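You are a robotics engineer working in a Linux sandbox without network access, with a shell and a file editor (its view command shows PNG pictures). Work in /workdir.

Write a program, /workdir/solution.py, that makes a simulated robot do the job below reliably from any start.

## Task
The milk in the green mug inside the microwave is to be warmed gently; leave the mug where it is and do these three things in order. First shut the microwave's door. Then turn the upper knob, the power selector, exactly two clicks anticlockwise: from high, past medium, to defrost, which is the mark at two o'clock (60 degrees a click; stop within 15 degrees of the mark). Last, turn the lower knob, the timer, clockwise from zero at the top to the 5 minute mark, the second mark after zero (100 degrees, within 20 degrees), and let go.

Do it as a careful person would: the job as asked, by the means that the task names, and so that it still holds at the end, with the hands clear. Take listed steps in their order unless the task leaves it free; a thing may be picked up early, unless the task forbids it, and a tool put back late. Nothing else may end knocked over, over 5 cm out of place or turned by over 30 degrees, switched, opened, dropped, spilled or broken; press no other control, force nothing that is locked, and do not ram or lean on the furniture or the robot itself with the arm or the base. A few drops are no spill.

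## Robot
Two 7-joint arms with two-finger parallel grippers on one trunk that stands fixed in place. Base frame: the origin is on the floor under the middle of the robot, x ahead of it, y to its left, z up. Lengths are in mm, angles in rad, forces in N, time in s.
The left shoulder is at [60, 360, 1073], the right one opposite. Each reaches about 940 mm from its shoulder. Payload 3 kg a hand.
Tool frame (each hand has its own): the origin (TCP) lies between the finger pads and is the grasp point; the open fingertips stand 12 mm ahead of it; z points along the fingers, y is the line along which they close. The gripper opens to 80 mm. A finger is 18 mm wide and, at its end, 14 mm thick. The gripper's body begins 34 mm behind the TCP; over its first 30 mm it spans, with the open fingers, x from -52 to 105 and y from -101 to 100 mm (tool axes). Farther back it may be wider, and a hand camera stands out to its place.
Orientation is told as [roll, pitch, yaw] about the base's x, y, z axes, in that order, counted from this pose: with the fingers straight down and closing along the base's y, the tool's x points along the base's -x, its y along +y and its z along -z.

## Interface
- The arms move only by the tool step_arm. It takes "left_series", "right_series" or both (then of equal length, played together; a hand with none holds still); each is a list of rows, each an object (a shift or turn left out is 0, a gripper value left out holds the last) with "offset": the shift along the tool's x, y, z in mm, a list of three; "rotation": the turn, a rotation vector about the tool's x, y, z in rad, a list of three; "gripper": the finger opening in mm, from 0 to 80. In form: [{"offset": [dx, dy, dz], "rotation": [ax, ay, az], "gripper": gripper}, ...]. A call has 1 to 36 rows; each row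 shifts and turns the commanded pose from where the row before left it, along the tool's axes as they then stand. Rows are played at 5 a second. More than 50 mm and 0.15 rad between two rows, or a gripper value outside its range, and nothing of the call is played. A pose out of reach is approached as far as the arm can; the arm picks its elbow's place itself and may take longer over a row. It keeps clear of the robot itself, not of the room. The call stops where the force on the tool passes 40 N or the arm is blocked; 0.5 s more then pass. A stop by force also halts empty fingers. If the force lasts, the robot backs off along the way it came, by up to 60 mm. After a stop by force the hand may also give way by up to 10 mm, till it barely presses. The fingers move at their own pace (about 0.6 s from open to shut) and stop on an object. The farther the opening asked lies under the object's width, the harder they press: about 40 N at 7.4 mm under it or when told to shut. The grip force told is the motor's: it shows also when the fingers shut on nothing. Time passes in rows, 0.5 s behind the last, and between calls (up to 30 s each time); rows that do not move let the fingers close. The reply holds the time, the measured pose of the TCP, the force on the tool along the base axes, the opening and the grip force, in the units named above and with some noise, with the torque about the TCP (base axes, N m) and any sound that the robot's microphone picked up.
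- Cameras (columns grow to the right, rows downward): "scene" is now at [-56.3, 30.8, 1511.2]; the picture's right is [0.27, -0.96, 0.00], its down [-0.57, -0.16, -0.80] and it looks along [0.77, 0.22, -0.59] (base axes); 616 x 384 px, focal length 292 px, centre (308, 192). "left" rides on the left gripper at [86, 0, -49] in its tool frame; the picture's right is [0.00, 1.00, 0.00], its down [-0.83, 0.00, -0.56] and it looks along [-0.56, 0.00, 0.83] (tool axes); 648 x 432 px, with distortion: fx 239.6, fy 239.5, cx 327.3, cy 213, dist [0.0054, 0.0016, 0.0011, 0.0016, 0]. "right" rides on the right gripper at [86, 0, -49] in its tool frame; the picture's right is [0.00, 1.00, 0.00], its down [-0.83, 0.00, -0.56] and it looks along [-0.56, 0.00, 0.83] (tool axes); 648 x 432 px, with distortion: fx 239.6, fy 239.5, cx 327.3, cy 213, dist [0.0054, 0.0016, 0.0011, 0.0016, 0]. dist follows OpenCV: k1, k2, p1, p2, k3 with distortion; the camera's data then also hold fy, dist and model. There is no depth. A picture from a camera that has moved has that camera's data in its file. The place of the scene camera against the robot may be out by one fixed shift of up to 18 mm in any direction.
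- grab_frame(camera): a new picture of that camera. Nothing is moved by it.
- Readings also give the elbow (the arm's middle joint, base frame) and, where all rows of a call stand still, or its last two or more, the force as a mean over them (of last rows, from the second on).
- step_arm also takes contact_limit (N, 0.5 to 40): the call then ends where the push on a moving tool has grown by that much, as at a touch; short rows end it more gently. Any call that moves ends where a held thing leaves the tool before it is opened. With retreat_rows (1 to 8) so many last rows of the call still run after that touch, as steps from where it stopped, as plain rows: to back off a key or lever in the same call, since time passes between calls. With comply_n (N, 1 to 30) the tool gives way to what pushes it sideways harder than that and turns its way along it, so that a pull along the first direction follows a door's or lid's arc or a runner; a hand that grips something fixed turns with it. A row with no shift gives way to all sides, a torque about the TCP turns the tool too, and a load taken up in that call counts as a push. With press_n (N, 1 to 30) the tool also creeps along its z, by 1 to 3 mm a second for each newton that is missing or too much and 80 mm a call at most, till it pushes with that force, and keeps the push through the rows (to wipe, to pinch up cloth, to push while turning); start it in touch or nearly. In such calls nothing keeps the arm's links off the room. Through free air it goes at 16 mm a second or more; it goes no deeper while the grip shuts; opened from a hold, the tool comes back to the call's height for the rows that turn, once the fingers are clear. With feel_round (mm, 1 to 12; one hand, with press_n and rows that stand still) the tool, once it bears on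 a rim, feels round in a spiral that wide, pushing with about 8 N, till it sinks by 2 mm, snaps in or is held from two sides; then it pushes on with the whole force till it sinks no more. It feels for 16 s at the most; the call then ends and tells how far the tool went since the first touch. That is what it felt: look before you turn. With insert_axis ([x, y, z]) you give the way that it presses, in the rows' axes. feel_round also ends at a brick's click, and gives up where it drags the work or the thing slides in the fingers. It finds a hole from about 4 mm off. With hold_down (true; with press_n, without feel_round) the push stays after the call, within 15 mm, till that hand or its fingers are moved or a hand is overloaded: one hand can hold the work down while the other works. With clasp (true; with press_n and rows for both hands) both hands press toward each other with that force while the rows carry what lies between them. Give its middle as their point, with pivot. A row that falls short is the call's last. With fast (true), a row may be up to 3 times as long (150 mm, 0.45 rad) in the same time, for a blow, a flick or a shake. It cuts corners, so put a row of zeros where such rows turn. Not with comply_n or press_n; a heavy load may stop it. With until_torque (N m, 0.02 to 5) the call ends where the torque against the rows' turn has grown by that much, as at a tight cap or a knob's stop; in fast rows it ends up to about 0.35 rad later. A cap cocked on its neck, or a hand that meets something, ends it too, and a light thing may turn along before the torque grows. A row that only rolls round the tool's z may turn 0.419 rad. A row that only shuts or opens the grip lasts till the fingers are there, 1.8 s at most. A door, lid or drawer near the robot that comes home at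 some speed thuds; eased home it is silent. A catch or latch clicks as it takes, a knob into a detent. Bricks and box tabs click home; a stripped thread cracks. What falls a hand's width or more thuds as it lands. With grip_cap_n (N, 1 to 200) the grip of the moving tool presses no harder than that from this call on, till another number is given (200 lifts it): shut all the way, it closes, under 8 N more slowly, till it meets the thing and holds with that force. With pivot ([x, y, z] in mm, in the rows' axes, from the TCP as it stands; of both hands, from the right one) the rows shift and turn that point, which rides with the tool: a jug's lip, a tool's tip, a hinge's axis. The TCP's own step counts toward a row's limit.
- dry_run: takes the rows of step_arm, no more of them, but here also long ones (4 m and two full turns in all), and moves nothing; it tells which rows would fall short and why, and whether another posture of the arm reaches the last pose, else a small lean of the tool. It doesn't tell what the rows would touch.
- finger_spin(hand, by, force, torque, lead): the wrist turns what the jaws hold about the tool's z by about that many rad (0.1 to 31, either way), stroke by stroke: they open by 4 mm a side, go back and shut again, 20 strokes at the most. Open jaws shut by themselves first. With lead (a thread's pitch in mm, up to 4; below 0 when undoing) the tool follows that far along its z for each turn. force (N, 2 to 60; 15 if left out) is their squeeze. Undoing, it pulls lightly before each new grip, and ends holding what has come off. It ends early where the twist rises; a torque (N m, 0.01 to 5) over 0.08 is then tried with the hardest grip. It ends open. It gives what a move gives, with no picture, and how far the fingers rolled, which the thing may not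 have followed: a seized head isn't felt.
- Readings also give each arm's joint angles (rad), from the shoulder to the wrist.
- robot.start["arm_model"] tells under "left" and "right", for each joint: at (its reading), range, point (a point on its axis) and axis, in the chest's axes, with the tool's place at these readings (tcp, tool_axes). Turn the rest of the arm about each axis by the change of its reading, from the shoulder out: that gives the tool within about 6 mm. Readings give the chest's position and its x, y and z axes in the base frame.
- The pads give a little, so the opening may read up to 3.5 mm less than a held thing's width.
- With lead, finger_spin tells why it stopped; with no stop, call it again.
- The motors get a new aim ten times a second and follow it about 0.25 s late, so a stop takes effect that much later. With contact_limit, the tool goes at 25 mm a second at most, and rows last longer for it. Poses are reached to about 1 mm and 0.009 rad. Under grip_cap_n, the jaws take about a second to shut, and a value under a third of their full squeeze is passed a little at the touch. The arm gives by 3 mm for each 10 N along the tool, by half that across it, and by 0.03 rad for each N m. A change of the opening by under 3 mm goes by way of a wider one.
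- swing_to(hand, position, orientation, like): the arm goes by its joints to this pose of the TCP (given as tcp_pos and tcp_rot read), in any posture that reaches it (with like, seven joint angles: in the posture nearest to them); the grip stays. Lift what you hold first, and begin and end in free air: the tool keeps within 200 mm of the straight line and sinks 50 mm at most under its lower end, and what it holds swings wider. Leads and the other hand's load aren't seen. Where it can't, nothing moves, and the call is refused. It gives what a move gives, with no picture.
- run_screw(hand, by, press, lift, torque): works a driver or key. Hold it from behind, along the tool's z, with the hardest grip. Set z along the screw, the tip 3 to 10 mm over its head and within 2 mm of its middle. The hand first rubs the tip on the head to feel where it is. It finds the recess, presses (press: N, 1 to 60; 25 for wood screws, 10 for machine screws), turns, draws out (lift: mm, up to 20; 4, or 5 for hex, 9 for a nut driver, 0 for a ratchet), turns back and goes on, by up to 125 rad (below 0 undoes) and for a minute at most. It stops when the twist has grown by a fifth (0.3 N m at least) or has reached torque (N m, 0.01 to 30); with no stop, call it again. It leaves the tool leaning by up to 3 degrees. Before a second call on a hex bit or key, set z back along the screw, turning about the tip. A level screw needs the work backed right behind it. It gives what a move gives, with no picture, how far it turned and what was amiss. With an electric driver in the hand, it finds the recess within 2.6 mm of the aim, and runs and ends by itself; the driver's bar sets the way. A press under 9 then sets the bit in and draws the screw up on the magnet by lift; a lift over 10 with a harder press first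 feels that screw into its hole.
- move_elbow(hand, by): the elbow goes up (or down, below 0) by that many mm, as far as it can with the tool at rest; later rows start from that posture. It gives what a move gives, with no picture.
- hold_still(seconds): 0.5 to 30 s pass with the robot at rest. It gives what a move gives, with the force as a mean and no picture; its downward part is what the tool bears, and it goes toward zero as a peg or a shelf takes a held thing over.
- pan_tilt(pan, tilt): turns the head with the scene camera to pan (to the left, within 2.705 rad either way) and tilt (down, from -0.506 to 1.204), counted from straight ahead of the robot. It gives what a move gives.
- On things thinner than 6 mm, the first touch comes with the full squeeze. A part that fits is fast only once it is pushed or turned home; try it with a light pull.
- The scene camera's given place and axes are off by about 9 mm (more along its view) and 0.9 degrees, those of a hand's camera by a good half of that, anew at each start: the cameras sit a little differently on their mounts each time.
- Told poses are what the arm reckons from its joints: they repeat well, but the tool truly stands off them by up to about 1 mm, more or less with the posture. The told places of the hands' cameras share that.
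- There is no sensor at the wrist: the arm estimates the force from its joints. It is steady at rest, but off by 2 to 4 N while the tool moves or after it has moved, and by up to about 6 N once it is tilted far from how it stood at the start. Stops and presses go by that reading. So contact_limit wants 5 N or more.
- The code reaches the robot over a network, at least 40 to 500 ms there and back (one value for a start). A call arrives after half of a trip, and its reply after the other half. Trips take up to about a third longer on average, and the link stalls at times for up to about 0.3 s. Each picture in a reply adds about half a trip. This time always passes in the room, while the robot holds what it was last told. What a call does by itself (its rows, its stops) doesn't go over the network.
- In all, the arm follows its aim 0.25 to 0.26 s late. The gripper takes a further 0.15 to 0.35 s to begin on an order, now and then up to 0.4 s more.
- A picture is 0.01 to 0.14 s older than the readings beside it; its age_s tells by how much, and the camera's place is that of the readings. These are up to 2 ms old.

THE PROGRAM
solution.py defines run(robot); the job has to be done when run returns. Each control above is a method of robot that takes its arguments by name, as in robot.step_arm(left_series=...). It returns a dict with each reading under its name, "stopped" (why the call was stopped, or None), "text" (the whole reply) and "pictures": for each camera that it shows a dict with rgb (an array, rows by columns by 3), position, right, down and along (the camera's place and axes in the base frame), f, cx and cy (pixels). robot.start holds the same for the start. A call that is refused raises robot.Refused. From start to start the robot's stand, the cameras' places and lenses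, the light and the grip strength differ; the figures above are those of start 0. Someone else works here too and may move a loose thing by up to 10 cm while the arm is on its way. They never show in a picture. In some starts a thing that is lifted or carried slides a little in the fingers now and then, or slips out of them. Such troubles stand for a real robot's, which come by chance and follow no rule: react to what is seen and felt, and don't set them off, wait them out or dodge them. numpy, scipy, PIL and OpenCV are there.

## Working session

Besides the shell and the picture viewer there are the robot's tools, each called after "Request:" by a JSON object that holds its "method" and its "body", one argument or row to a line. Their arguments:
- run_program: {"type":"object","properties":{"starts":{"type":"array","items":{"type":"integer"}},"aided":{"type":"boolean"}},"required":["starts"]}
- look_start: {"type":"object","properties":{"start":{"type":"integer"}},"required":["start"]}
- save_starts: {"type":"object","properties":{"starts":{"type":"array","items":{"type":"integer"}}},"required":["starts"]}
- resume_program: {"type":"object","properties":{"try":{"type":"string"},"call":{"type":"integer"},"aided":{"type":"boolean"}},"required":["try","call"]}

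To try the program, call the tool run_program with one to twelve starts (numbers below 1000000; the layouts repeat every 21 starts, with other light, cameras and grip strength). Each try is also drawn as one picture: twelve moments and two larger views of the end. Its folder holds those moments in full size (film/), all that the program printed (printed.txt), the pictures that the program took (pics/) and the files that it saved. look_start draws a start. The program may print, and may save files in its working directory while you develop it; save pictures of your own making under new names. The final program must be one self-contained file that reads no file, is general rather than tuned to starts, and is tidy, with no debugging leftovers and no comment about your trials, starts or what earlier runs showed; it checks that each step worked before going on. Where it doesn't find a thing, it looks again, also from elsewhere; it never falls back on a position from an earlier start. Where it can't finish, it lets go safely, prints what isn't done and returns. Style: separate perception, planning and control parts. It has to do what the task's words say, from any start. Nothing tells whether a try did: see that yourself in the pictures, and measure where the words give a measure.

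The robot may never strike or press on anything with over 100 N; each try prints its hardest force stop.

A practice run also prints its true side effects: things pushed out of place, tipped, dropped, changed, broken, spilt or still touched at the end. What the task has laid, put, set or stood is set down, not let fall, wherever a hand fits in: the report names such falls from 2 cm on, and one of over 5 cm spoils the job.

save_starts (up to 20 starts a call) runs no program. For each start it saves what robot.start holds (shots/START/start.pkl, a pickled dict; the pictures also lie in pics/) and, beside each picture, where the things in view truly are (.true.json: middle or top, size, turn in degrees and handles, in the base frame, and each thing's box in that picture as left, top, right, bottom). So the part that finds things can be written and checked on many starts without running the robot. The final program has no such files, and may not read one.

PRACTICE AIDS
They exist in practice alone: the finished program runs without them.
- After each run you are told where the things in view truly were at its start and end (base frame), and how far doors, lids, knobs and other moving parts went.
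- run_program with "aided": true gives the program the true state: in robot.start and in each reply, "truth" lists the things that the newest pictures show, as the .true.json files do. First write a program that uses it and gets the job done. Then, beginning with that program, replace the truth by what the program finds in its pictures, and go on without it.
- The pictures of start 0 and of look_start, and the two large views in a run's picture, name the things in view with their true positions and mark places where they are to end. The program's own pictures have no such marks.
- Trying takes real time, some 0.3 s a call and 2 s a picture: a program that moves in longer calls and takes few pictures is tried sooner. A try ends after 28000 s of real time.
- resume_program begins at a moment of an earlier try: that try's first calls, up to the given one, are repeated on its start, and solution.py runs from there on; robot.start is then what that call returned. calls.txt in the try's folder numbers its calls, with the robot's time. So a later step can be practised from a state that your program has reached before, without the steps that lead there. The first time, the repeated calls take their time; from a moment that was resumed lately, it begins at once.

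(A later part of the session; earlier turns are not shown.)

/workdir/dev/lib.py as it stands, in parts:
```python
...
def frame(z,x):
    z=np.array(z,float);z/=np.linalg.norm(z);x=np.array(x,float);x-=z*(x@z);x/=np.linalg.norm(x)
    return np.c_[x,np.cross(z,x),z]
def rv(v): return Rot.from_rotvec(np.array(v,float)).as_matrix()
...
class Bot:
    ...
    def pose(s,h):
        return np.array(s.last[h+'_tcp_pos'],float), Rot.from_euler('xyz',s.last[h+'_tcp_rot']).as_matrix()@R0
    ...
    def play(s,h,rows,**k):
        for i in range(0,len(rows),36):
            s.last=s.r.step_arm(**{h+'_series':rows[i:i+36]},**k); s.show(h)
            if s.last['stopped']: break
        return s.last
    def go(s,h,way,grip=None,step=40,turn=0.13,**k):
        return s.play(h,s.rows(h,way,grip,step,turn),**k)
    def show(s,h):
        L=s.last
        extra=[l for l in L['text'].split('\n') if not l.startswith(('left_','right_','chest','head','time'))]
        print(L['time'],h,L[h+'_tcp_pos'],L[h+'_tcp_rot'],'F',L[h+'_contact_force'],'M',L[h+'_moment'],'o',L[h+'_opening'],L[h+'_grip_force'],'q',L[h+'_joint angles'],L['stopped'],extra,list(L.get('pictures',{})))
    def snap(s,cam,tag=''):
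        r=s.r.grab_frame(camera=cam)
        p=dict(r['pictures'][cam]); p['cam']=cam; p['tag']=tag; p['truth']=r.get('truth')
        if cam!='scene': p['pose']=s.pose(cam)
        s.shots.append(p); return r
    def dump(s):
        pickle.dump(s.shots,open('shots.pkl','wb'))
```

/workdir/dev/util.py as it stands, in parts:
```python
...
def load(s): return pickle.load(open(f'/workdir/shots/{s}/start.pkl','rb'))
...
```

Request:
{"method": "run_program", "body": {
  "starts": [4],
  "aided": true
}}

```text
start 4: the program ran to its end; ended at 29 s after 28 calls; force stops 0; side effects: none; picture: runs/003_start4/film.png
truly, at the start (base frame, mm): microwave door middle [615.0, 156.0, 991.0], turned to 70.0 degrees (shut 0.0, open 100.0); microwave power dial middle [758.0, -174.0, 1044.0], turned to 180.0 degrees (shut 0.0, open 180.0); microwave timer dial middle [758.0, -174.0, 947.0], turned to 0.0 degrees (shut 0.0, open 300.0); teaspoon middle [670.0, 450.0, 917.0], turned -80.0 degrees; kettle switch middle [914.0, 412.0, 948.0], turned to 0.0 degrees (shut 0.0, open 14.0); mug middle [952.0, 29.0, 949.0], turned -90.0 degrees; kettle lid middle [1011.0, 464.0, 1125.0], turned to -0.0 degrees (shut 0.0, open 82.0)
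truly, at the end (base frame, mm): microwave door middle [615.0, 156.0, 991.0], turned to 70.0 degrees (shut 0.0, open 100.0); microwave power dial middle [758.0, -174.0, 1044.0], turned to 180.0 degrees (shut 0.0, open 180.0); microwave timer dial middle [758.0, -174.0, 947.0], turned to 0.0 degrees (shut 0.0, open 300.0); mug middle [952.0, 29.0, 949.0], turned -90.0 degrees; teaspoon middle [670.0, 450.0, 917.0], turned -80.0 degrees; microwave turntable middle [952.0, 47.0, 898.0], turned to 0.0 degrees (shut 0.0, open 90.0); kettle switch middle [914.0, 412.0, 948.0], turned to 0.0 degrees (shut 0.0, open 14.0); kettle lid middle [1011.0, 464.0, 1125.0], turned to -0.0 degrees (shut 0.0, open 82.0)
truly, parts that move: microwave door turns from 0 (shut) to 100 (open) degrees: 70 at the start, 70 to 70 on the way, 70 at the end; microwave power dial turns from 0 (shut) to 180 (open) degrees: 180 at the start, 180 to 180 on the way, 180 at the end; microwave timer dial turns from 0 (shut) to 300 (open) degrees: 0 at the start, 0 to 0 on the way, 0 at the end; kettle switch turns from 0 (shut) to 14 (open) degrees: 0 at the start, 0 to 0 on the way, 0 at the end; kettle lid turns from 0 (shut) to 82 (open) degrees: -0 at the start, -0 to -0 on the way, -0 at the end; microwave turntable turns from 0 (shut) to 90 (open) degrees: 0 at the start, 0 to 0 on the way, 0 at the end
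, -0.26, 0.42] o 80.0 0.0 q [0.618, 0.11, -0.223, 2.367, -2.646, 0.956, -0.278] None ["right joints allow a turn about the tool's z of: [2.269, -3.316]"] []
10.9 right [701.6, -174.3, 1044.1] [2.494, 1.571, -0.649] F [-3.7, -1.3, -3.3] M [-0.38, -0.4, 0.43] o 80.0 0.0 q [0.583, 0.227, -0.234, 2.201, -2.676, 0.888, -0.253] None ["right joints allow a turn about the tool's z of: [2.269, -3.491]"] []
12.5 right [702.2, -173.8, 993.8] [2.89, 1.571, -0.253] F [-2.2, -0.9, -2.8] M [-0.09, -0.17, 0.53] o 80.0 0.2 q [0.623, 0.335, -0.264, 2.203, -2.686, 0.976, -0.176] None ["right joints allow a turn about the tool's z of: [2.269, -4.887]"] []
14.0 right [702.0, -174.4, 946.7] [2.864, 1.571, -0.279] F [-1.6, -2.1, -1.6] M [-0.08, -0.16, 0.51] o 80.0 0.0 q [0.616, 0.442, -0.248, 2.192, -2.69, 1.058, -0.122] None ["right joints allow a turn about the tool's z of: [2.269, -4.887]"] []
15.4 right [721.9, -173.6, 946.9] [2.201, 1.571, -0.943] F [-3.2, 0.2, -3.4] M [-0.24, -0.2, 0.32] o 80.0 0.0 q [0.599, 0.482, -0.248, 2.122, -2.697, 1.023, -0.124] None ["right joints allow a turn about the tool's z of: [2.443, -4.887]"] []
17.8 right [712.5, -174.2, 1013.3] [0.918, 1.569, -2.216] F [-1.0, -2.4, -2.6] M [-0.19, -0.19, 0.54] o 80.0 0.1 q [0.604, 0.312, -0.262, 2.169, -2.702, 0.92, -0.195] None ["right joints allow a turn about the tool's z of: [2.269, -4.887]"] []
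19.7 right [712.1, -185.2, 1014.7] [-0.077, 1.571, -3.108] F [-1.2, -1.8, -2.9] M [-0.26, -0.35, 0.47] o 80.0 0.1 q [1.073, 0.4, -0.787, 2.176, -2.862, 0.852, 0.099] None ['right hand out of reach, approached as far as the arm can: row 2 (row 2: joint 5 at its end (1 is at the shoulder); short by 11.0 mm and 0.105 rad)', "right joints allow a turn about the tool's z of: [2.094, -4.538]"] []
21.1 right [712.2, -174.6, 1043.6] [0.745, 1.569, -2.404] F [-0.2, -1.1, -5.5] M [-0.18, -0.56, 0.19] o 80.0 0.1 q [1.126, 0.353, -0.808, 2.143, -2.646, 0.791, -0.096] None ["right joints allow a turn about the tool's z of: [2.269, -4.712]"] []
24.8 right [711.9, -173.3, 1044.1] [-1.572, 0.001, 1.575] F [-1.9, -0.5, -3.2] M [-0.24, -0.26, 0.44] o 80.0 0.1 q [0.876, 0.286, -0.545, 2.157, -2.672, 0.84, 1.396] None ["right joints allow a turn about the tool's z of: [0.698, -6.283]"] []
28.7 right [711.6, -174.2, 1044.7] [0.271, 1.569, -2.872] F [-2.0, -1.4, -1.9] M [-0.01, -0.12, 0.55] o 80.0 0.1 q [1.122, 0.347, -0.805, 2.145, -2.656, 0.789, -0.093] None ["right joints allow a turn about the tool's z of: [2.269, -4.712]"] []
```

```bash
cd /workdir; ls runs/003_start4 runs/003_start4/pics; head -c 3500 runs/003_start4/printed.txt; cat > dev/mont.py <<'E'
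import pickle,sys,cv2,numpy as np
S=pickle.load(open(sys.argv[1]+'/shots.pkl','rb'))
idx=[int(i) for i in sys.argv[2].split(',')] if len(sys.argv)>2 else range(len(S))
ims=[]
for i in idx:
    im=np.zeros((432,648,3),np.uint8); r=S[i]['rgb']; im[:r.shape[0],:r.shape[1]]=r
    cv2.putText(im,f"{i} {S[i]['cam']} {S[i]['tag']}",(5,20),0,0.6,(255,255,0),2); ims.append(im)
while len(ims)%3: ims.append(ims[0]*0)
cv2.imwrite('/tmp/m.png',np.vstack([np.hstack(ims[i:i+3]) for i in range(0,len(ims),3)])[:,:,::-1])
E
python3 dev/mont.py runs/003_start4 0,1,2,3,4,5,7,8,9
```

```text
runs/003_start4:
calls.txt
film
film.png
pics
printed.txt
shots.pkl
solution.py

runs/003_start4/pics:
000_left.json
000_left.png
000_right.json
000_right.png
000_scene.json
000_scene.png
005_right.json
005_right.png
006_scene.json
006_scene.png
008_right.json
008_right.png
010_right.json
010_right.png
013_right.json
013_right.png
015_right.json
015_right.png
017_right.json
017_right.png
019_right.json
019_right.png
020_scene.json
020_scene.png
021_left.json
021_left.png
023_right.json
023_right.png
025_right.json
025_right.png
027_right.json
027_right.png
030_right.json
030_right.png
1 [ 0.5   0.71 -0.5 ] {'stopped': None, 'text': 'every row is in reach', 'every row is in reach': '', 'truth': [{'name': 'microwave door', 'centre': [615.0, 156.0, 991.0], 'handles': [[461.0, 155.0, 991.0]], 'moves': 'turns', 'axis': [0.0, 0.0, -1.0], 'pivot': [772.0, 228.0, 985.0], 'now': 70.0, 'shut_open': [0.0, 100.0]}, {'name': 'microwave power dial', 'centre': [758.0, -174.0, 1044.0], 'handles': [[758.0, -174.0, 1044.0]], 'moves': 'turns', 'axis': [1.0, 0.0, 0.0], 'pivot': [772.0, -174.0, 1044.0], 'now': 180.0, 'shut_open': [0.0, 180.0]}, {'name': 'microwave timer dial', 'centre': [758.0, -174.0, 947.0], 'handles': [[758.0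, -174.0, 947.0]], 'moves': 'turns', 'axis': [1.0, 0.0, 0.0], 'pivot': [772.0, -174.0, 947.0], 'now': 0.0, 'shut_open': [0.0, 300.0]}, {'name': 'teaspoon', 'centre': [670.0, 450.0, 917.0], 'size': [140.0, 29.0, 14.0], 'yaw': -80.0, 'tilt': 0, 'foot_top_z': [910.0, 924.0], 'handles': [[667.0, 469.0, 917.0]]}, {'name': 'kettle switch', 'centre': [914.0, 412.0, 948.0], 'handles': [[909.0, 410.0, 952.0]], 'moves': 'turns', 'axis': [0.5, -0.87, 0.0], 'pivot': [947.0, 432.0, 948.0], 'now': 0.0, 'shut_open': [0.0, 14.0]}, {'name': 'mug', 'centre': [952.0, 29.0, 949.0], 'size': [116.0, 78.0, 95.0], 'yaw': -90.0, 'tilt': 0, 'foot_top_z': [902.0, 997.0], 'handles': [[951.0, -24.0, 957.0]]}, {'name': 'kettle lid', 'centre': [1011.0, 464.0, 1125.0], 'handles': [[1010.0, 481.0, 1148.0]], 'moves': 'turns', 'axis': [1.0, 0.0, 0.0], 'pivot': [1010.0, 406.0, 1125.0], 'now': -0.0, 'shut_open': [0.0, 82.0]}], 'pictures': {}}
-1 [ 0.5  -0.71 -0.5 ] {'stopped': None, 'text': 'every row is in reach', 'every row is in reach': '', 'truth': [{'name': 'microwave door', 'centre': [615.0, 156.0, 991.0], 'handles': [[461.0, 155.0, 991.0]], 'moves': 'turns', 'axis': [0.0, 0.0, -1.0], 'pivot': [772.0, 228.0, 985.0], 'now': 70.0, 'shut_open': [0.0, 100.0]}, {'name': 'microwave power dial', 'centre': [758.0, -174.0, 1044.0], 'handles': [[758.0, -174.0, 1044.0]], 'moves': 'turns', 'axis': [1.0, 0.0, 0.0], 'pivot': [772.0, -174.0, 1044.0], 'now': 180.0, 'shut_open': [0.0, 180.0]}, {'name': 'microwave timer dial', 'centre': [758.0, -174.0, 947.0], 'handles': [[758.0, -174.0, 947.0]], 'moves': 'turns', 'axis': [1.0, 0.0, 0.0], 'pivot': [772.0, -174.0, 947.0], 'now': 0.0, 'shut_open': [0.0, 300.0]}, {'name': 'teaspoon', 'centre': [670.0, 450.0, 917.0], 'size': [140.0, 29.0, 14.0], 'yaw': -80.0, 'tilt': 0, 'foot_top_z':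 [910.0, 924.0], 'handles': [[667.0, 469.0, 917.0]]}, {'name': 'kettle switch', 'centre': [914.0, 412.0, 948.0], 'handles': [[909.0, 410.0, 952.0]], 'moves': 'turns', 'axis': [0.5, -0.87, 0.0], 'pivot': [947.0, 432.0, 948.0], 'now': 0.0, 'shut_open': [0.0, 14.0]}, {'name': 'mug', 'centre': [952.0, 29.0, 949.0], 'size': [116.0, 78.0, 95.0], 'yaw': -90.0, 'tilt': 0, 'foot_top_z': [902.0, 997.0], 'handles': [[951.0, -24.0, 957.0]]}, {'name': 'kettle lid', 'centre': [1011.0, 464.0, 1125.0], 'handles': [[1010.0, 481.0, 1148.0]], 'moves': 'turns', 'axis': [1.0, 0.0, 0.0], 'pivot': [1010.0, 406.0, 1125.0], 'now': -0.0, 'shut_open': [0.0, 82.0]}], 'pictures': {}}
5.0 right [542.0, -279.8, 1199.7] [-2.449, 1.569, 0.695] F [-2.7, -2.6, -3.0] M [0.04, -0.3, 0.57] o 80.0 0.1 q [0.508, -0.602, -0.314, 2.634, -2.693, 0.578, -0.564] None [] []
dict_ke
```

View /tmp/m.png

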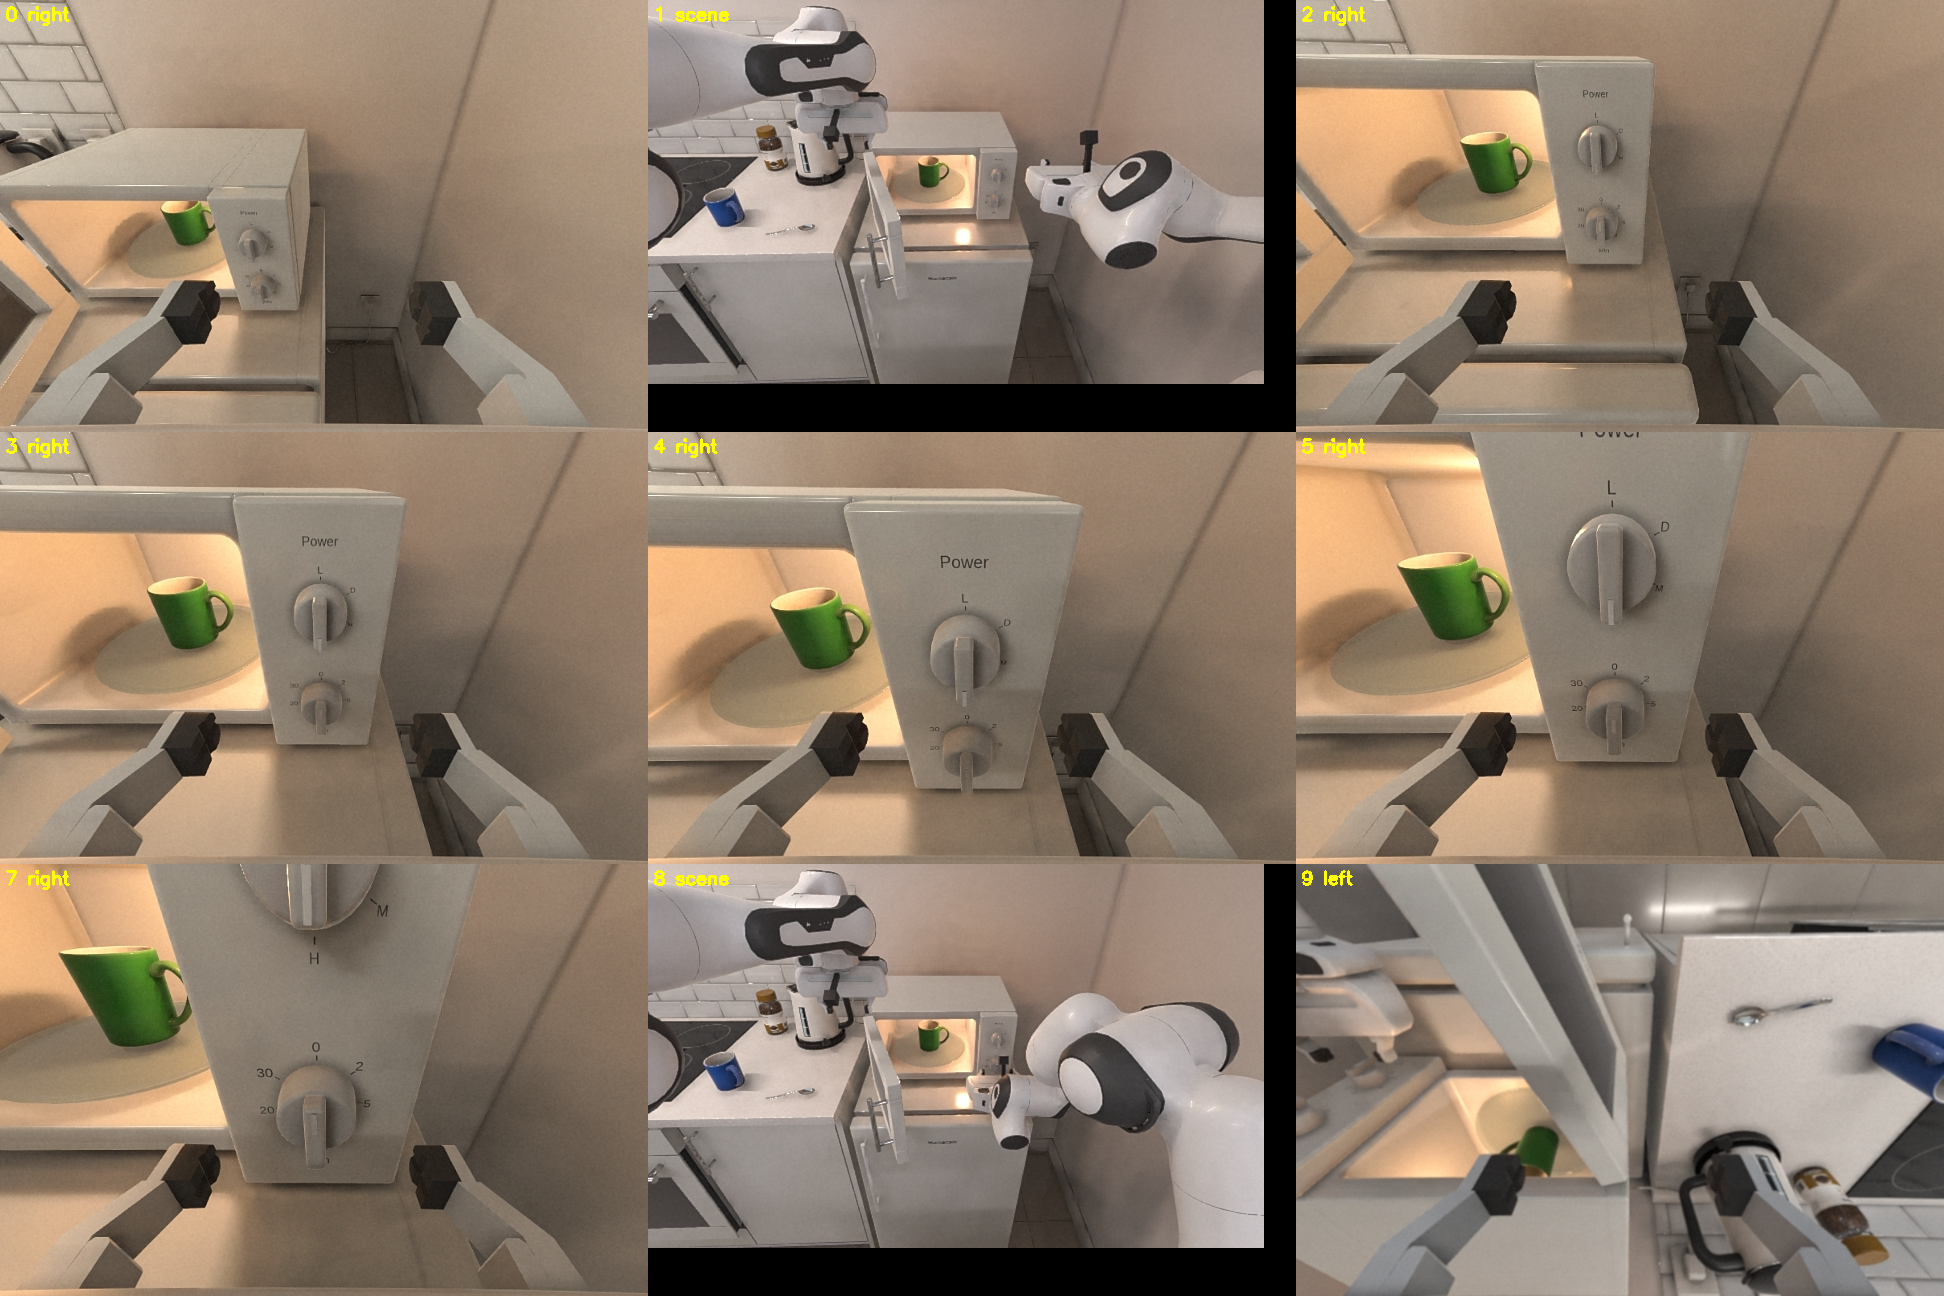

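```bash
cd /workdir; python3 -c "
import pickle,cv2,numpy as np
S=pickle.load(open('runs/003_start4/shots.pkl','rb'))
def c(i,x,y,w=200,h=200,k=4): return cv2.resize(S[i]['rgb'][y:y+h,x:x+w],None,fx=k,fy=k,interpolation=cv2.INTER_CUBIC)
a=np.hstack([c(5,220,30),c(6,220,130)]);b=np.hstack([c(10,220,60),c(13,220,130)])
cv2.imwrite('/tmp/z.png',np.vstack([a,b])[:,:,::-1])
for i,s in enumerate(S): print(i,s['cam'],s['position'],s['along'])
"
```

```text
0 right [ 492.1 -279.5 1285.7] [ 0.8281  0.0042 -0.5606]
1 scene [ -49.6   -3.8 1517.2] [ 0.8336 -0.0272 -0.5517]
2 right [ 522.2 -194.1 1130.2] [ 0.8272 -0.0011 -0.5617]
3 right [ 602.3 -172.9 1129.2] [ 0.8271 -0.0015 -0.562 ]
4 right [ 652.2 -173.3 1129.8] [ 0.8273 -0.0014 -0.5618]
5 right [ 652.7 -173.  1079.6] [ 0.8272 -0.001  -0.5618]
6 right [ 652.2 -173.6 1032.8] [ 0.8273 -0.0013 -0.5619]
7 right [ 672.3 -173.  1032.9] [ 0.8272 -0.0011 -0.562 ]
8 scene [ -49.6   -3.8 1517.2] [ 0.8336 -0.0272 -0.5517]
9 left [ 557.3  221.9 1253.3] [ 5.627e-01  3.000e-04 -8.266e-01]
10 right [ 662.5 -173.8 1100.5] [ 0.827   0.0057 -0.5622]
11 right [ 662.7 -190.4 1100.6] [ 0.821   0.0902 -0.5637]
12 right [ 662.1 -173.5 1129.6] [ 0.8256 -0.0041 -0.5642]
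13 right [ 662.5 -259.  1044.4] [ 8.252e-01  5.648e-01 -8.000e-04]
```

View /tmp/z.png

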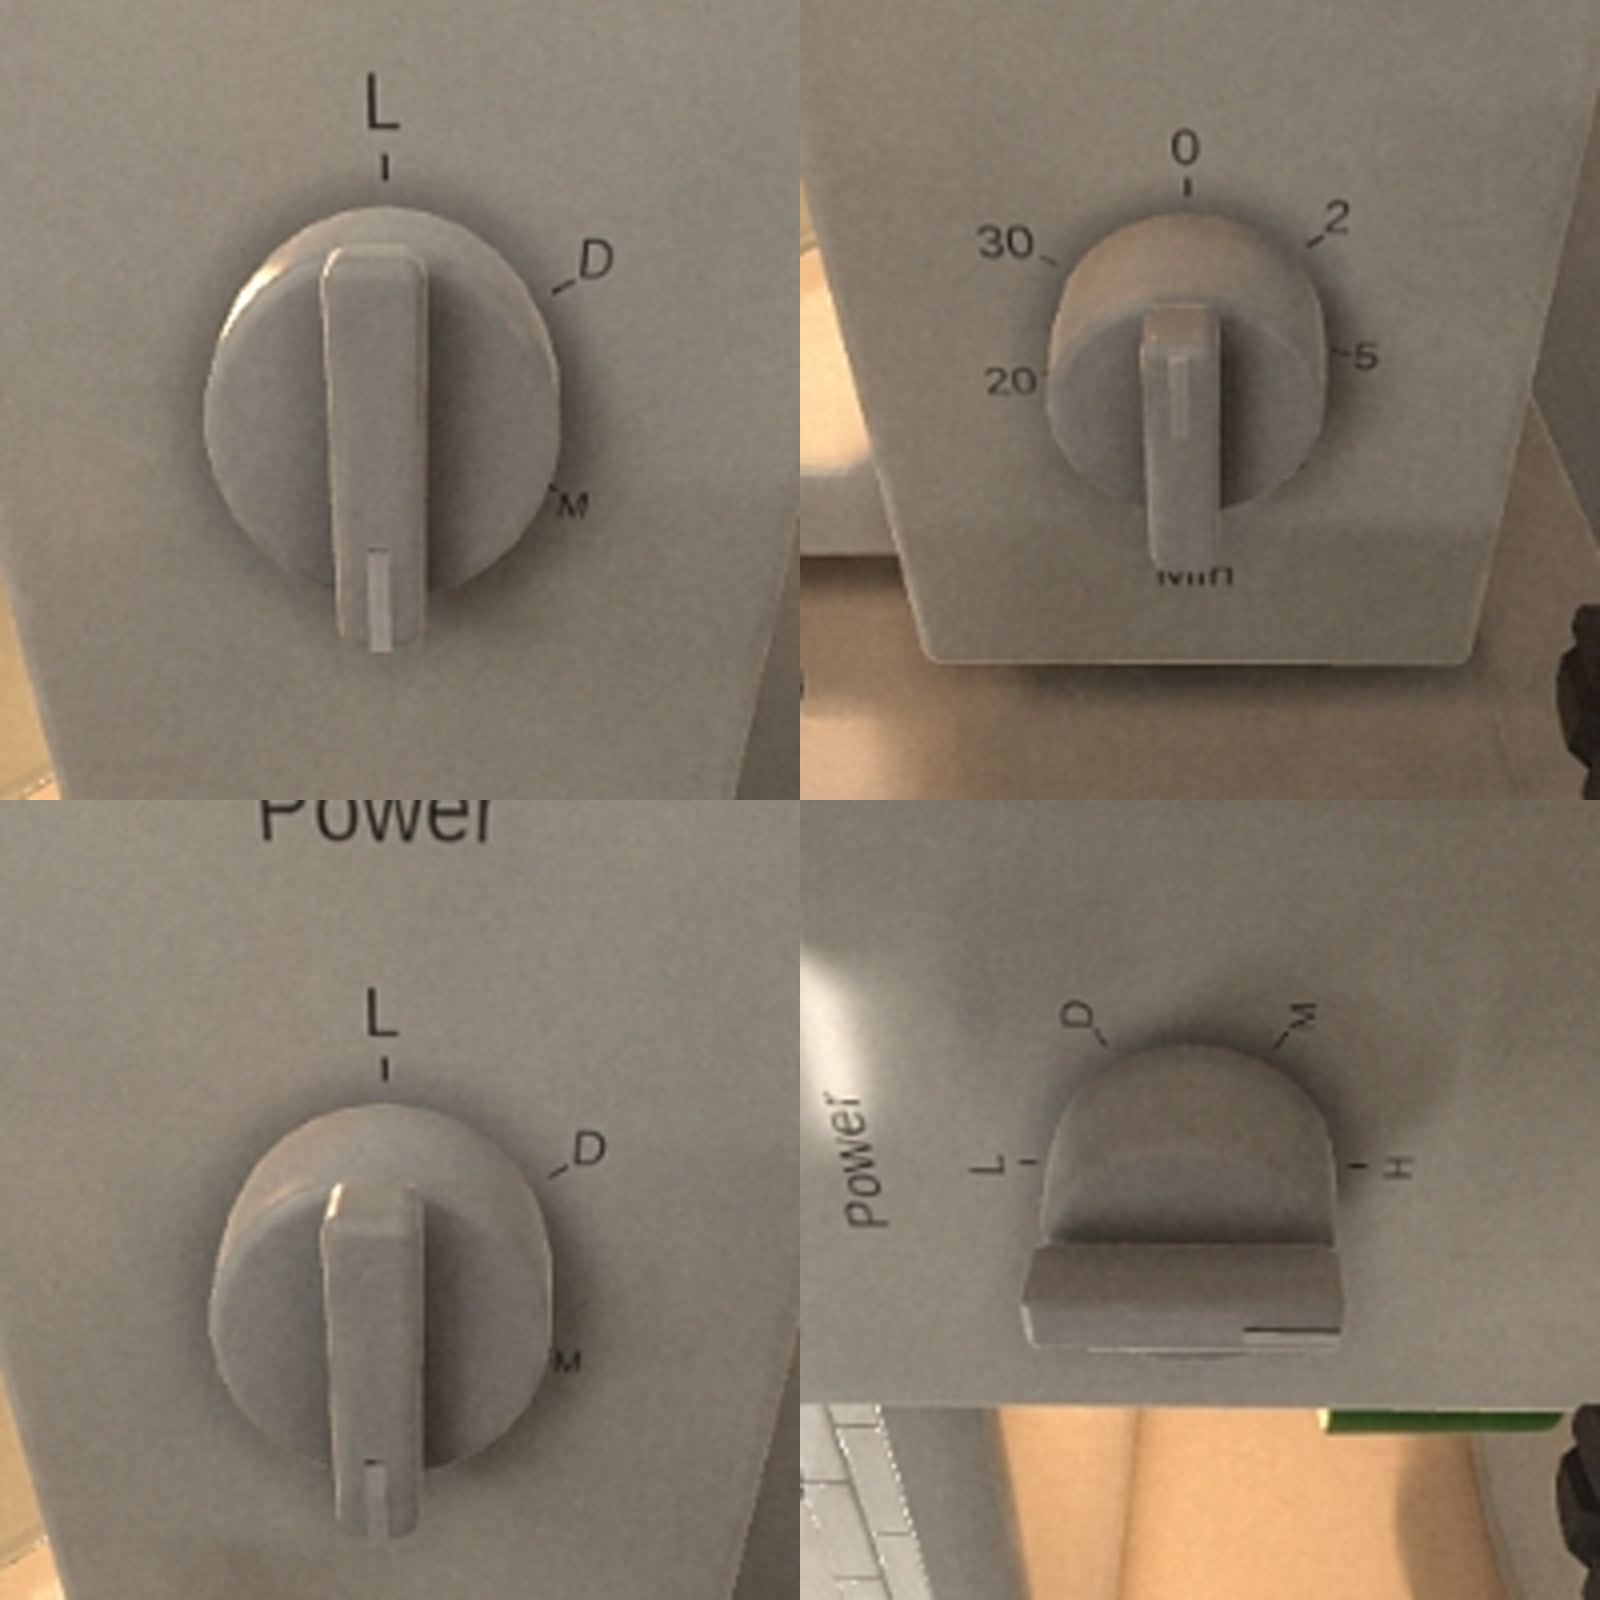

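```bash
cd /workdir/dev; python3 - <<'E'
import re
s=open('lib.py').read()
s=s.replace("extra=[l for l in L['text'].split('\\n') if not l.startswith(('left_','right_','chest','head','time'))]",
"extra=[l for l in L['text'].split('\\n') if not l.startswith(('left_','right_','chest','head','time',h+' joints allow'))]+[t['now'] for t in L.get('truth',[]) if t['name'] in ('microwave door','microwave power dial','microwave timer dial')]")
s=s.replace(",list(L.get('pictures',{})))",")").replace("L[h+'_tcp_rot'],'F'","'F'")
s=s.replace("import pickle","import pickle, warnings\nwarnings.simplefilter('ignore')")
open('lib.py','w').write(s)
E
cat > e2.py <<'E'
def run(robot):
    b=Bot(robot)
    th={t['name']:t for t in robot.start['truth']}
    P=np.array(th['microwave power dial']['pivot']);T=np.array(th['microwave timer dial']['pivot'])
    Hg=np.array(th['microwave door']['pivot'])
    H=frame([1,0,0],[0,0,1])
    p,A=b.pose('right')
    p1=np.array([P[0]-280,-300,1220.])
    mid=rv(np.array([1,0,-1])/2**.5*np.pi/2)@A
    b.go('right',[((p+p1)/2+[0,0,40],mid),(p1,H)])
    b.snap('right','open');b.snap('scene','open')
    def push(ang,gap,z=1075,r=220):
        Rz=rv([0,0,-np.radians(ang)]); t=np.radians(60)
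        return Hg*[1,1,0]+Rz@np.array([-15-gap,-r,z]), Rz@frame([np.sin(t),0,-np.cos(t)],[0,0,-1])
    p,A=b.pose('left')
    b.go('left',[(np.array([p[0],p[1],max(p[2],1230)]),A),push(70,50,1230)],grip=0)
    b.snap('left','above');b.snap('scene','above')
    b.go('left',[push(70,50)])
    b.snap('left','down');b.snap('scene','down')
    b.go('left',[push(70,0)],contact_limit=10)
    for a in range(70,10,-20):
        b.go('left',[push(x,0) for x in np.linspace(a,a-20,6)[1:]],contact_limit=15)
    b.snap('right','10deg');b.snap('scene','10deg')
    for a in [8,6,4,3,2,1,0,-1,-2]:
        b.go('left',[push(a,0)],contact_limit=20)
        b.last=robot.hold_still(seconds=0.5); b.show('left')
        if abs(b.last['left_contact_force'][0])>25: break
    b.snap('right','shut');b.snap('left','shut')
    b.go('left',[push(0,60),push(0,150,1250,50)])
    b.snap('right','shut');b.snap('left','shut');b.snap('scene','shut')
    b.go('right',[(P+[-200,0,50],H)]); b.snap('right','far')
    b.go('right',[(P+[-60,0,0],H)],grip=0); b.snap('right','closed')
    b.go('right',[(P+[-30,0,0],H)],contact_limit=6,step=3)
    b.go('right',[(P+[-60,0,0],H)])
    b.go('right',[(P+[-60,0,0],H)],grip=24);
    b.go('right',[(P+[-20,0,0],H)],contact_limit=6,step=3)
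    b.go('right',[(P+[-60,0,0],H)])
    b.go('right',[(P+[-60,0,0],H)],grip=56);
    b.go('right',[(P+[-18,0,0],H)],contact_limit=6,step=3); b.snap('right','around');b.snap('scene','around')
    b.play('right',[{'gripper':0}],grip_cap_n=25)
    b.play('right',[{},{},{}]); b.snap('right','grip')
    for k in range(8):
        b.play('right',[{'rotation':[0,0,-np.radians(5)]}]*3+[{},{},{}])
    b.snap('right','turned');b.snap('scene','turned')
    b.play('right',[{'gripper':56}])
    p,A=b.pose('right')
    b.go('right',[(P+[-70,0,0],A),(P+[-70,0,0],H),(P+[-70,0,-50],H)]); b.snap('right','after')
    b.go('right',[(T+[-70,0,0],H@rv([0,0,-np.radians(25)]))]); b.snap('right','timer')
    for k in range(2):
        p,A=b.pose('right')
        b.go('right',[(T+[-18,0,0],H@rv([0,0,-np.radians(25)]))],contact_limit=6,step=3)
        b.play('right',[{'gripper':0}],grip_cap_n=25)
        b.play('right',[{},{},{}]); b.snap('right','grip'); b.snap('scene','grip')
        for j in range(2): b.play('right',[{'rotation':[0,0,np.radians(5)]}]*5+[{},{},{}])
        b.snap('right','turned')
        b.play('right',[{'gripper':56}])
    p,A=b.pose('right')
    b.go('right',[(T+[-70,0,0],A),(T+[-70,0,-20],H)]); b.snap('right','after')
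    b.last=robot.hold_still(seconds=20); b.snap('right','after20')
    b.dump()
E
cat lib.py e2.py > ../solution.py
```

```text
(no output)
```

Request:
{"method": "run_program", "body": {
  "starts": [0],
  "aided": true
}}

```text
start 0: the program ran to its end; ended at 163 s after 97 calls; force stops 0; side effects: none; picture: runs/004_start0/film.png
truly, at the start (base frame, mm): microwave door middle [565.0, 156.0, 991.0], turned to 70.0 degrees (shut 0.0, open 100.0); microwave power dial middle [708.0, -174.0, 1044.0], turned to 180.0 degrees (shut 0.0, open 180.0); microwave timer dial middle [708.0, -174.0, 947.0], turned to 0.0 degrees (shut 0.0, open 300.0)
truly, at the end (base frame, mm): microwave door middle [672.0, 63.0, 991.0], turned to 21.6 degrees (shut 0.0, open 100.0); microwave power dial middle [708.0, -174.0, 1044.0], turned to 180.0 degrees (shut 0.0, open 180.0); microwave timer dial middle [708.0, -174.0, 947.0], turned to 0.0 degrees (shut 0.0, open 300.0); mug middle [902.0, 29.0, 949.0], turned -90.0 degrees; microwave turntable middle [902.0, 47.0, 898.0], turned to 0.0 degrees (shut 0.0, open 90.0); teaspoon middle [620.0, 450.0, 917.0], turned -80.0 degrees
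truly, parts that move: microwave door turns from 0 (shut) to 100 (open) degrees: 70 at the start, 21.6 to 70 on the way, 21.6 at the end; microwave power dial turns from 0 (shut) to 180 (open) degrees: 180 at the start, 180 to 180 on the way, 180 at the end; microwave timer dial turns from 0 (shut) to 300 (open) degrees: 0 at the start, 0 to 0 on the way, 0 at the end; kettle switch turns from 0 (shut) to 14 (open) degrees: 0 at the start, 0 to 0 on the way, 0 at the end; microwave turntable turns from 0 (shut) to 90 (open) degrees: 0 at the start, 0 to 0 on the way, 0 at the end
1, 0.349, 0.239] None [22.5, 180.0, 0.0]
114.9 right [605.3, -177.0, 1060.9] F [-0.4, -0.3, 0.3] M [0.09, -0.02, 0.24] o 0.0 31.3 q [-1.154, -1.724, 1.613, 2.33, 2.861, 0.349, 0.239] None [22.5, 180.0, 0.0]
118.5 right [605.6, -176.9, 1060.6] F [-0.6, -0.2, -1.8] M [0.12, -0.2, 0.16] o 0.0 31.0 q [-1.155, -1.71, 1.611, 2.325, 2.868, 0.34, 0.661] None [22.5, 180.0, 0.0]
121.0 right [605.6, -176.7, 1060.7] F [0.4, -0.9, -2.2] M [0.17, -0.18, 0.25] o 0.0 31.1 q [-1.154, -1.724, 1.613, 2.327, 2.855, 0.346, 1.117] None [22.5, 180.0, 0.0]
123.1 right [605.6, -176.7, 1060.8] F [0.3, -0.8, -2.2] M [0.17, -0.19, 0.22] o 55.4 0.0 q [-1.154, -1.724, 1.613, 2.327, 2.855, 0.346, 1.117] None [22.5, 180.0, 0.0]
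125.0 right [612.8, -174.8, 1053.8] F [-0.9, -1.6, -0.3] M [0.11, -0.13, 0.3] o 55.4 0.1 q [-1.178, -1.723, 1.621, 2.299, 2.854, 0.337, 1.155] None ['right hand out of reach, approached as far as the arm can: row 5 (row 5: joint 2, 5 at its end (1 is at the shoulder); short by 5.0 mm and 0.017 rad)', 22.5, 180.0, 0.0]
126.6 right [618.7, -176.4, 1048.3] F [0.8, -2.2, -1.4] M [0.17, -0.18, 0.38] o 55.4 0.1 q [-1.197, -1.707, 1.628, 2.279, 2.861, 0.328, 1.169] None ['right hand out of reach, approached as far as the arm can: row 4 (row 4: joint 2, 5 at its end (1 is at the shoulder); short by 5.0 mm and 0.017 rad)', 22.5, 180.0, 0.0]
129.5 right [618.6, -176.3, 1048.2] F [0.5, -2.2, -1.3] M [0.18, -0.18, 0.36] o 0.0 30.9 q [-1.197, -1.707, 1.628, 2.279, 2.861, 0.328, 1.169] None [22.5, 180.0, 0.0]
131.0 right [618.6, -176.3, 1048.2] F [0.4, -2.0, -1.2] M [0.19, -0.16, 0.35] o 0.0 31.1 q [-1.197, -1.707, 1.628, 2.279, 2.861, 0.328, 1.169] None [22.5, 180.0, 0.0]
134.6 right [618.4, -176.5, 1048.4] F [0.2, -1.2, -1.9] M [0.24, -0.26, 0.17] o 0.0 31.5 q [-1.194, -1.719, 1.628, 2.285, 2.857, 0.339, 1.618] None [22.5, 180.0, 0.0]
137.1 right [618.4, -176.3, 1048.4] F [0.1, -1.8, -0.4] M [0.33, 0.1, 0.23] o 0.0 30.6 q [-1.196, -1.719, 1.628, 2.281, 2.864, 0.33, 2.047] None [22.5, 180.0, 0.0]
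139.3 right [618.4, -176.3, 1048.4] F [0.1, -1.7, -0.2] M [0.35, 0.14, 0.23] o 56.0 0.2 q [-1.196, -1.719, 1.628, 2.281, 2.864, 0.33, 2.047] None [22.5, 180.0, 0.0]
140.4 right [622.4, -175.1, 1039.7] F [-0.2, -2.6, -0.3] M [0.21, 0.12, 0.42] o 56.0 0.1 q [-1.206, -1.724, 1.641, 2.265, 2.873, 0.326, 2.047] None ['right hand out of reach, approached as far as the arm can: row 1 (row 1: joint 2, 5, 7 at its end (1 is at the shoulder); short by 25.0 mm and 0.017 rad)', 21.6, 180.0, 0.0]
```

```bash
cd /workdir; cut -c1-330 runs/004_start0/printed.txt | head -32
```

```text
5.9 right [441.8, -300.5, 1219.8] F [-0.7, -0.5, -1.0] M [0.09, 0.13, 0.18] o 79.9 0.1 q [-0.41, -1.134, 0.686, 2.777, 2.85, 0.229, 0.901] None [70.0, 180.0, 0.0]
11.8 left [493.0, 213.8, 1230.3] F [0.2, 0.4, 2.5] M [0.25, 0.15, -0.23] o 0.0 29.3 q [0.977, -0.815, -0.712, 2.527, 0.515, 0.656, -1.278] None [70.0, 180.0, 0.0]
14.6 left [493.2, 214.0, 1074.1] F [-0.5, 1.3, 0.3] M [0.21, 0.21, -0.08] o 0.0 28.7 q [1.227, -0.822, -1.058, 2.735, 0.614, 0.349, -1.627] None [70.0, 180.0, 0.0]
18.6 left [509.7, 167.5, 1075.3] F [0.6, -0.3, 0.0] M [0.18, 0.26, -0.28] o 0.0 28.7 q [1.435, -0.768, -1.11, 2.67, 0.679, 0.237, -1.62] None [70.0, 180.0, 0.0]
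22.6 left [544.5, 97.9, 1075.7] F [-2.6, 1.2, 0.5] M [0.01, 0.04, -0.09] o 0.0 29.2 q [1.969, -0.768, -1.283, 2.571, 0.819, -0.393, -1.47] None [49.4, 180.0, 0.0]
26.6 left [599.5, 45.6, 1074.5] F [0.1, 0.9, -0.2] M [-0.03, -0.08, -0.29] o 0.0 29.3 q [2.587, -0.389, -1.827, 2.353, 0.719, -0.565, -0.864] None [29.4, 180.0, 0.0]
28.3 left [613.8, 36.9, 1075.8] F [-0.4, -0.3, 2.1] M [0.3, 0.18, -0.33] o 0.0 29.1 q [2.852, -0.337, -2.077, 2.269, 0.815, -0.567, -0.85] None ['left hand out of reach, approached as far as the arm can: row 2 (row 2: joint 1, 6 at its end (1 is at the shoulder); short by 14.0 mm and 0.07 rad)', 25.5, 180.0, 0.0]
30.6 left [614.5, 37.1, 1075.7] F [-0.8, -0.4, 2.5] M [0.17, 0.23, -0.11] o 0.0 29.2 q [2.868, -0.339, -2.087, 2.262, 0.833, -0.572, -0.859] None ['left hand out of reach, approached as far as the arm can: row 1 (row 1: joint 1, 6 at its end (1 is at the shoulder); short by 21.0 mm and 0.105 rad)', 25.4, 180.0, 0.0]
32.0 left [614.6, 37.1, 1075.9] F [-0.2, -0.4, 2.1] M [0.19, 0.19, -0.06] o 0.0 28.9 q [2.868, -0.339, -2.087, 2.262, 0.833, -0.572, -0.859] None [25.4, 180.0, 0.0]
33.0 left [615.7, 36.5, 1076.8] F [0.0, 0.4, 1.4] M [0.09, 0.13, -0.38] o 0.0 28.9 q [2.859, -0.347, -2.073, 2.251, 0.848, -0.574, -0.881] None ['left hand out of reach, approached as far as the arm can: row 1 (row 1: joint 1, 6 at its end (1 is at the shoulder); short by 24.0 mm and 0.105 rad)', 24.9, 180.0, 0.0]
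34.4 left [615.7, 36.6, 1076.8] F [0.0, 0.4, 1.2] M [0.18, 0.13, -0.28] o 0.0 29.6 q [2.859, -0.347, -2.073, 2.251, 0.848, -0.574, -0.881] None [24.9, 180.0, 0.0]
35.5 left [618.7, 37.4, 1077.6] F [-1.0, -0.4, 1.2] M [0.07, 0.1, -0.25] o 0.0 29.2 q [2.854, -0.358, -2.061, 2.232, 0.89, -0.572, -0.922] None ['left hand out of reach, approached as far as the arm can: row 1 (row 1: joint 1, 6 at its end (1 is at the shoulder); short by 25.0 mm and 0.122 rad)', 24.0, 180.0, 0.0]
36.9 left [618.5, 37.2, 1077.6] F [-1.0, -0.4, 1.3] M [0.06, 0.05, -0.26] o 0.0 29.6 q [2.854, -0.358, -2.061, 2.232, 0.89, -0.572, -0.922] None [24.0, 180.0, 0.0]
38.0 left [620.2, 37.7, 1078.7] F [-1.0, 0.2, 1.5] M [0.07, 0.19, -0.19] o 0.0 29.5 q [2.855, -0.358, -2.065, 2.227, 0.894, -0.567, -0.927] None ['left hand out of reach, approached as far as the arm can: row 1 (row 1: joint 1, 6 at its end (1 is at the shoulder); short by 26.0 mm and 0.122 rad)', 24.0, 180.0, 0.0]
39.3 left [620.3, 37.8, 1078.7] F [-1.0, 0.2, 1.1] M [0.07, 0.16, -0.2] o 0.0 29.4 q [2.855, -0.358, -2.065, 2.227, 0.894, -0.567, -0.927] None [24.0, 180.0, 0.0]
40.4 left [621.4, 37.8, 1078.8] F [-1.0, 1.2, 0.4] M [0.11, -0.03, -0.27] o 0.0 28.5 q [2.855, -0.367, -2.056, 2.211, 0.934, -0.569, -0.96] None ['left hand out of reach, approached as far as the arm can: row 1 (row 1: joint 1, 6 at its end (1 is at the shoulder); short by 20.0 mm and 0.105 rad)', 23.9, 180.0, 0.0]
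41.8 left [621.3, 37.9, 1078.6] F [-1.1, 1.4, 0.7] M [0.15, -0.03, -0.25] o 0.0 28.8 q [2.855, -0.365, -2.058, 2.211, 0.934, -0.569, -0.96] None [23.9, 180.0, 0.0]
42.9 left [622.5, 38.6, 1079.9] F [-1.3, 1.1, 0.7] M [0.05, -0.04, -0.36] o 0.0 28.9 q [2.855, -0.363, -2.058, 2.208, 0.935, -0.564, -0.962] None ['left hand out of reach, approached as far as the arm can: row 1 (row 1: joint 1, 6 at its end (1 is at the shoulder); short by 21.0 mm and 0.105 rad)', 23.6, 180.0, 0.0]
44.3 left [622.4, 38.5, 1079.8] F [-1.4, 1.3, 0.6] M [0.0, 0.0, -0.37] o 0.0 29.4 q [2.855, -0.363, -2.058, 2.208, 0.935, -0.564, -0.962] None [23.6, 180.0, 0.0]
45.4 left [623.1, 38.2, 1079.9] F [-1.2, 0.5, 0.4] M [0.12, 0.01, -0.3] o 0.0 28.8 q [2.868, -0.367, -2.068, 2.201, 0.949, -0.571, -0.97] None ['left hand out of reach, approached as far as the arm can: row 1 (row 1: joint 1, 6 at its end (1 is at the shoulder); short by 22.0 mm and 0.105 rad)', 23.4, 180.0, 0.0]
46.7 left [623.7, 38.8, 1079.9] F [-1.3, 0.9, 0.1] M [0.13, -0.17, -0.35] o 0.0 29.0 q [2.869, -0.367, -2.07, 2.199, 0.951, -0.569, -0.972] None [23.3, 180.0, 0.0]
47.8 left [624.8, 39.2, 1079.7] F [-1.1, 0.2, -0.4] M [0.07, -0.27, -0.05] o 0.0 29.0 q [2.859, -0.377, -2.058, 2.192, 0.958, -0.574, -0.988] None ['left hand out of reach, approached as far as the arm can: row 1 (row 1: joint 1, 6 at its end (1 is at the shoulder); short by 22.0 mm and 0.105 rad)', 23.1, 180.0, 0.0]
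49.4 left [624.7, 39.1, 1079.8] F [-1.2, 0.0, -0.4] M [0.05, -0.16, -0.03] o 0.0 28.8 q [2.861, -0.377, -2.058, 2.192, 0.958, -0.574, -0.988] None [23.1, 180.0, 0.0]
50.5 left [625.9, 38.9, 1080.9] F [-0.9, -0.6, -0.2] M [0.0, 0.01, -0.34] o 0.0 29.3 q [2.862, -0.368, -2.063, 2.185, 0.977, -0.557, -0.997] None ['left hand out of reach, approached as far as the arm can: row 1 (row 1: joint 1, 6 at its end (1 is at the shoulder); short by 23.0 mm and 0.105 rad)', 22.6, 180.0, 0.0]
51.9 left [625.9, 39.1, 1080.9] F [-0.7, -0.6, -0.2] M [-0.04, 0.09, -0.3] o 0.0 28.9 q [2.862, -0.368, -2.063, 2.185, 0.977, -0.557, -0.997] None [22.6, 180.0, 0.0]
54.1 left [626.8, 39.5, 1080.8] F [-0.6, -1.3, 0.8] M [0.15, -0.08, -0.02] o 0.0 28.9 q [2.862, -0.382, -2.054, 2.175, 0.998, -0.572, -1.023] None ['left hand out of reach, approached as far as the arm can: row 1 (row 1: joint 1, 6 at its end (1 is at the shoulder); short by 10.0 mm and 0.105 rad)', 22.6, 180.0, 0.0]
57.7 right [522.9, -174.1, 1094.5] F [-0.2, -0.7, -1.2] M [0.25, 0.0, 0.19] o 79.9 0.0 q [-0.885, -1.726, 1.588, 2.538, 2.868, 0.291, 1.972] None [22.5, 180.0, 0.0]
59.8 right [534.1, -173.3, 1092.3] F [-0.7, -0.7, -1.3] M [0.27, -0.1, 0.2] o 0.0 30.9 q [-0.923, -1.716, 1.585, 2.512, 2.861, 0.309, 1.963] None ['right hand out of reach, approached as far as the arm can: row 1 (row 1: joint 2, 5 at its end (1 is at the shoulder); short by 25.0 mm and 0.017 rad)', 22.5, 180.0, 0.0]
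63.3 right [559.1, -172.5, 1086.9] F [-1.5, -0.6, -0.5] M [0.23, -0.09, 0.35] o 0.0 31.1 q [-1.007, -1.719, 1.585, 2.443, 2.871, 0.316, 1.962] None ['right hand out of reach, approached as far as the arm can: row 10 (row 10: joint 2, 5 at its end (1 is at the shoulder); short by 4.0 mm and 0.017 rad)', 22.5, 180.0, 0.0]
66.2 right [583.5, -172.0, 1080.0] F [-0.6, -1.6, -1.4] M [0.15, -0.11, 0.29] o 0.0 31.0 q [-1.086, -1.723, 1.588, 2.379, 2.861, 0.328, 1.981] None ['right hand out of reach, approached as far as the arm can: row 10 (row 10: joint 2, 5 at its end (1 is at the shoulder); short by 4.0 mm and 0.017 rad)', 22.5, 180.0, 0.0]
67.3 right [584.6, -171.7, 1080.0] F [-0.2, -1.7, -1.8] M [0.16, -0.11, 0.32] o 0.0 31.2 q [-1.089, -1.723, 1.588, 2.375, 2.861, 0.328, 1.981] None ['right hand out of reach, approached as far as the arm can: row 1 (row 1: the arm would meet the other arm; short by 28.0 mm and 0.017 rad)', 22.5, 180.0, 0.0]
68.8 right [584.5, -171.8, 1080.0] F [-0.4, -1.8, -1.7] M [0.16, -0.11, 0.34] o 23.9 0.1 q [-1.089, -1.723, 1.588, 2.375, 2.861, 0.328, 1.981] None ['right hand out of reach, approached as far as the arm can: row 1 (row 1: the arm would meet the other arm; short by 28.0 mm and 0.017 rad)', 22.5, 180.0, 0.0]
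```

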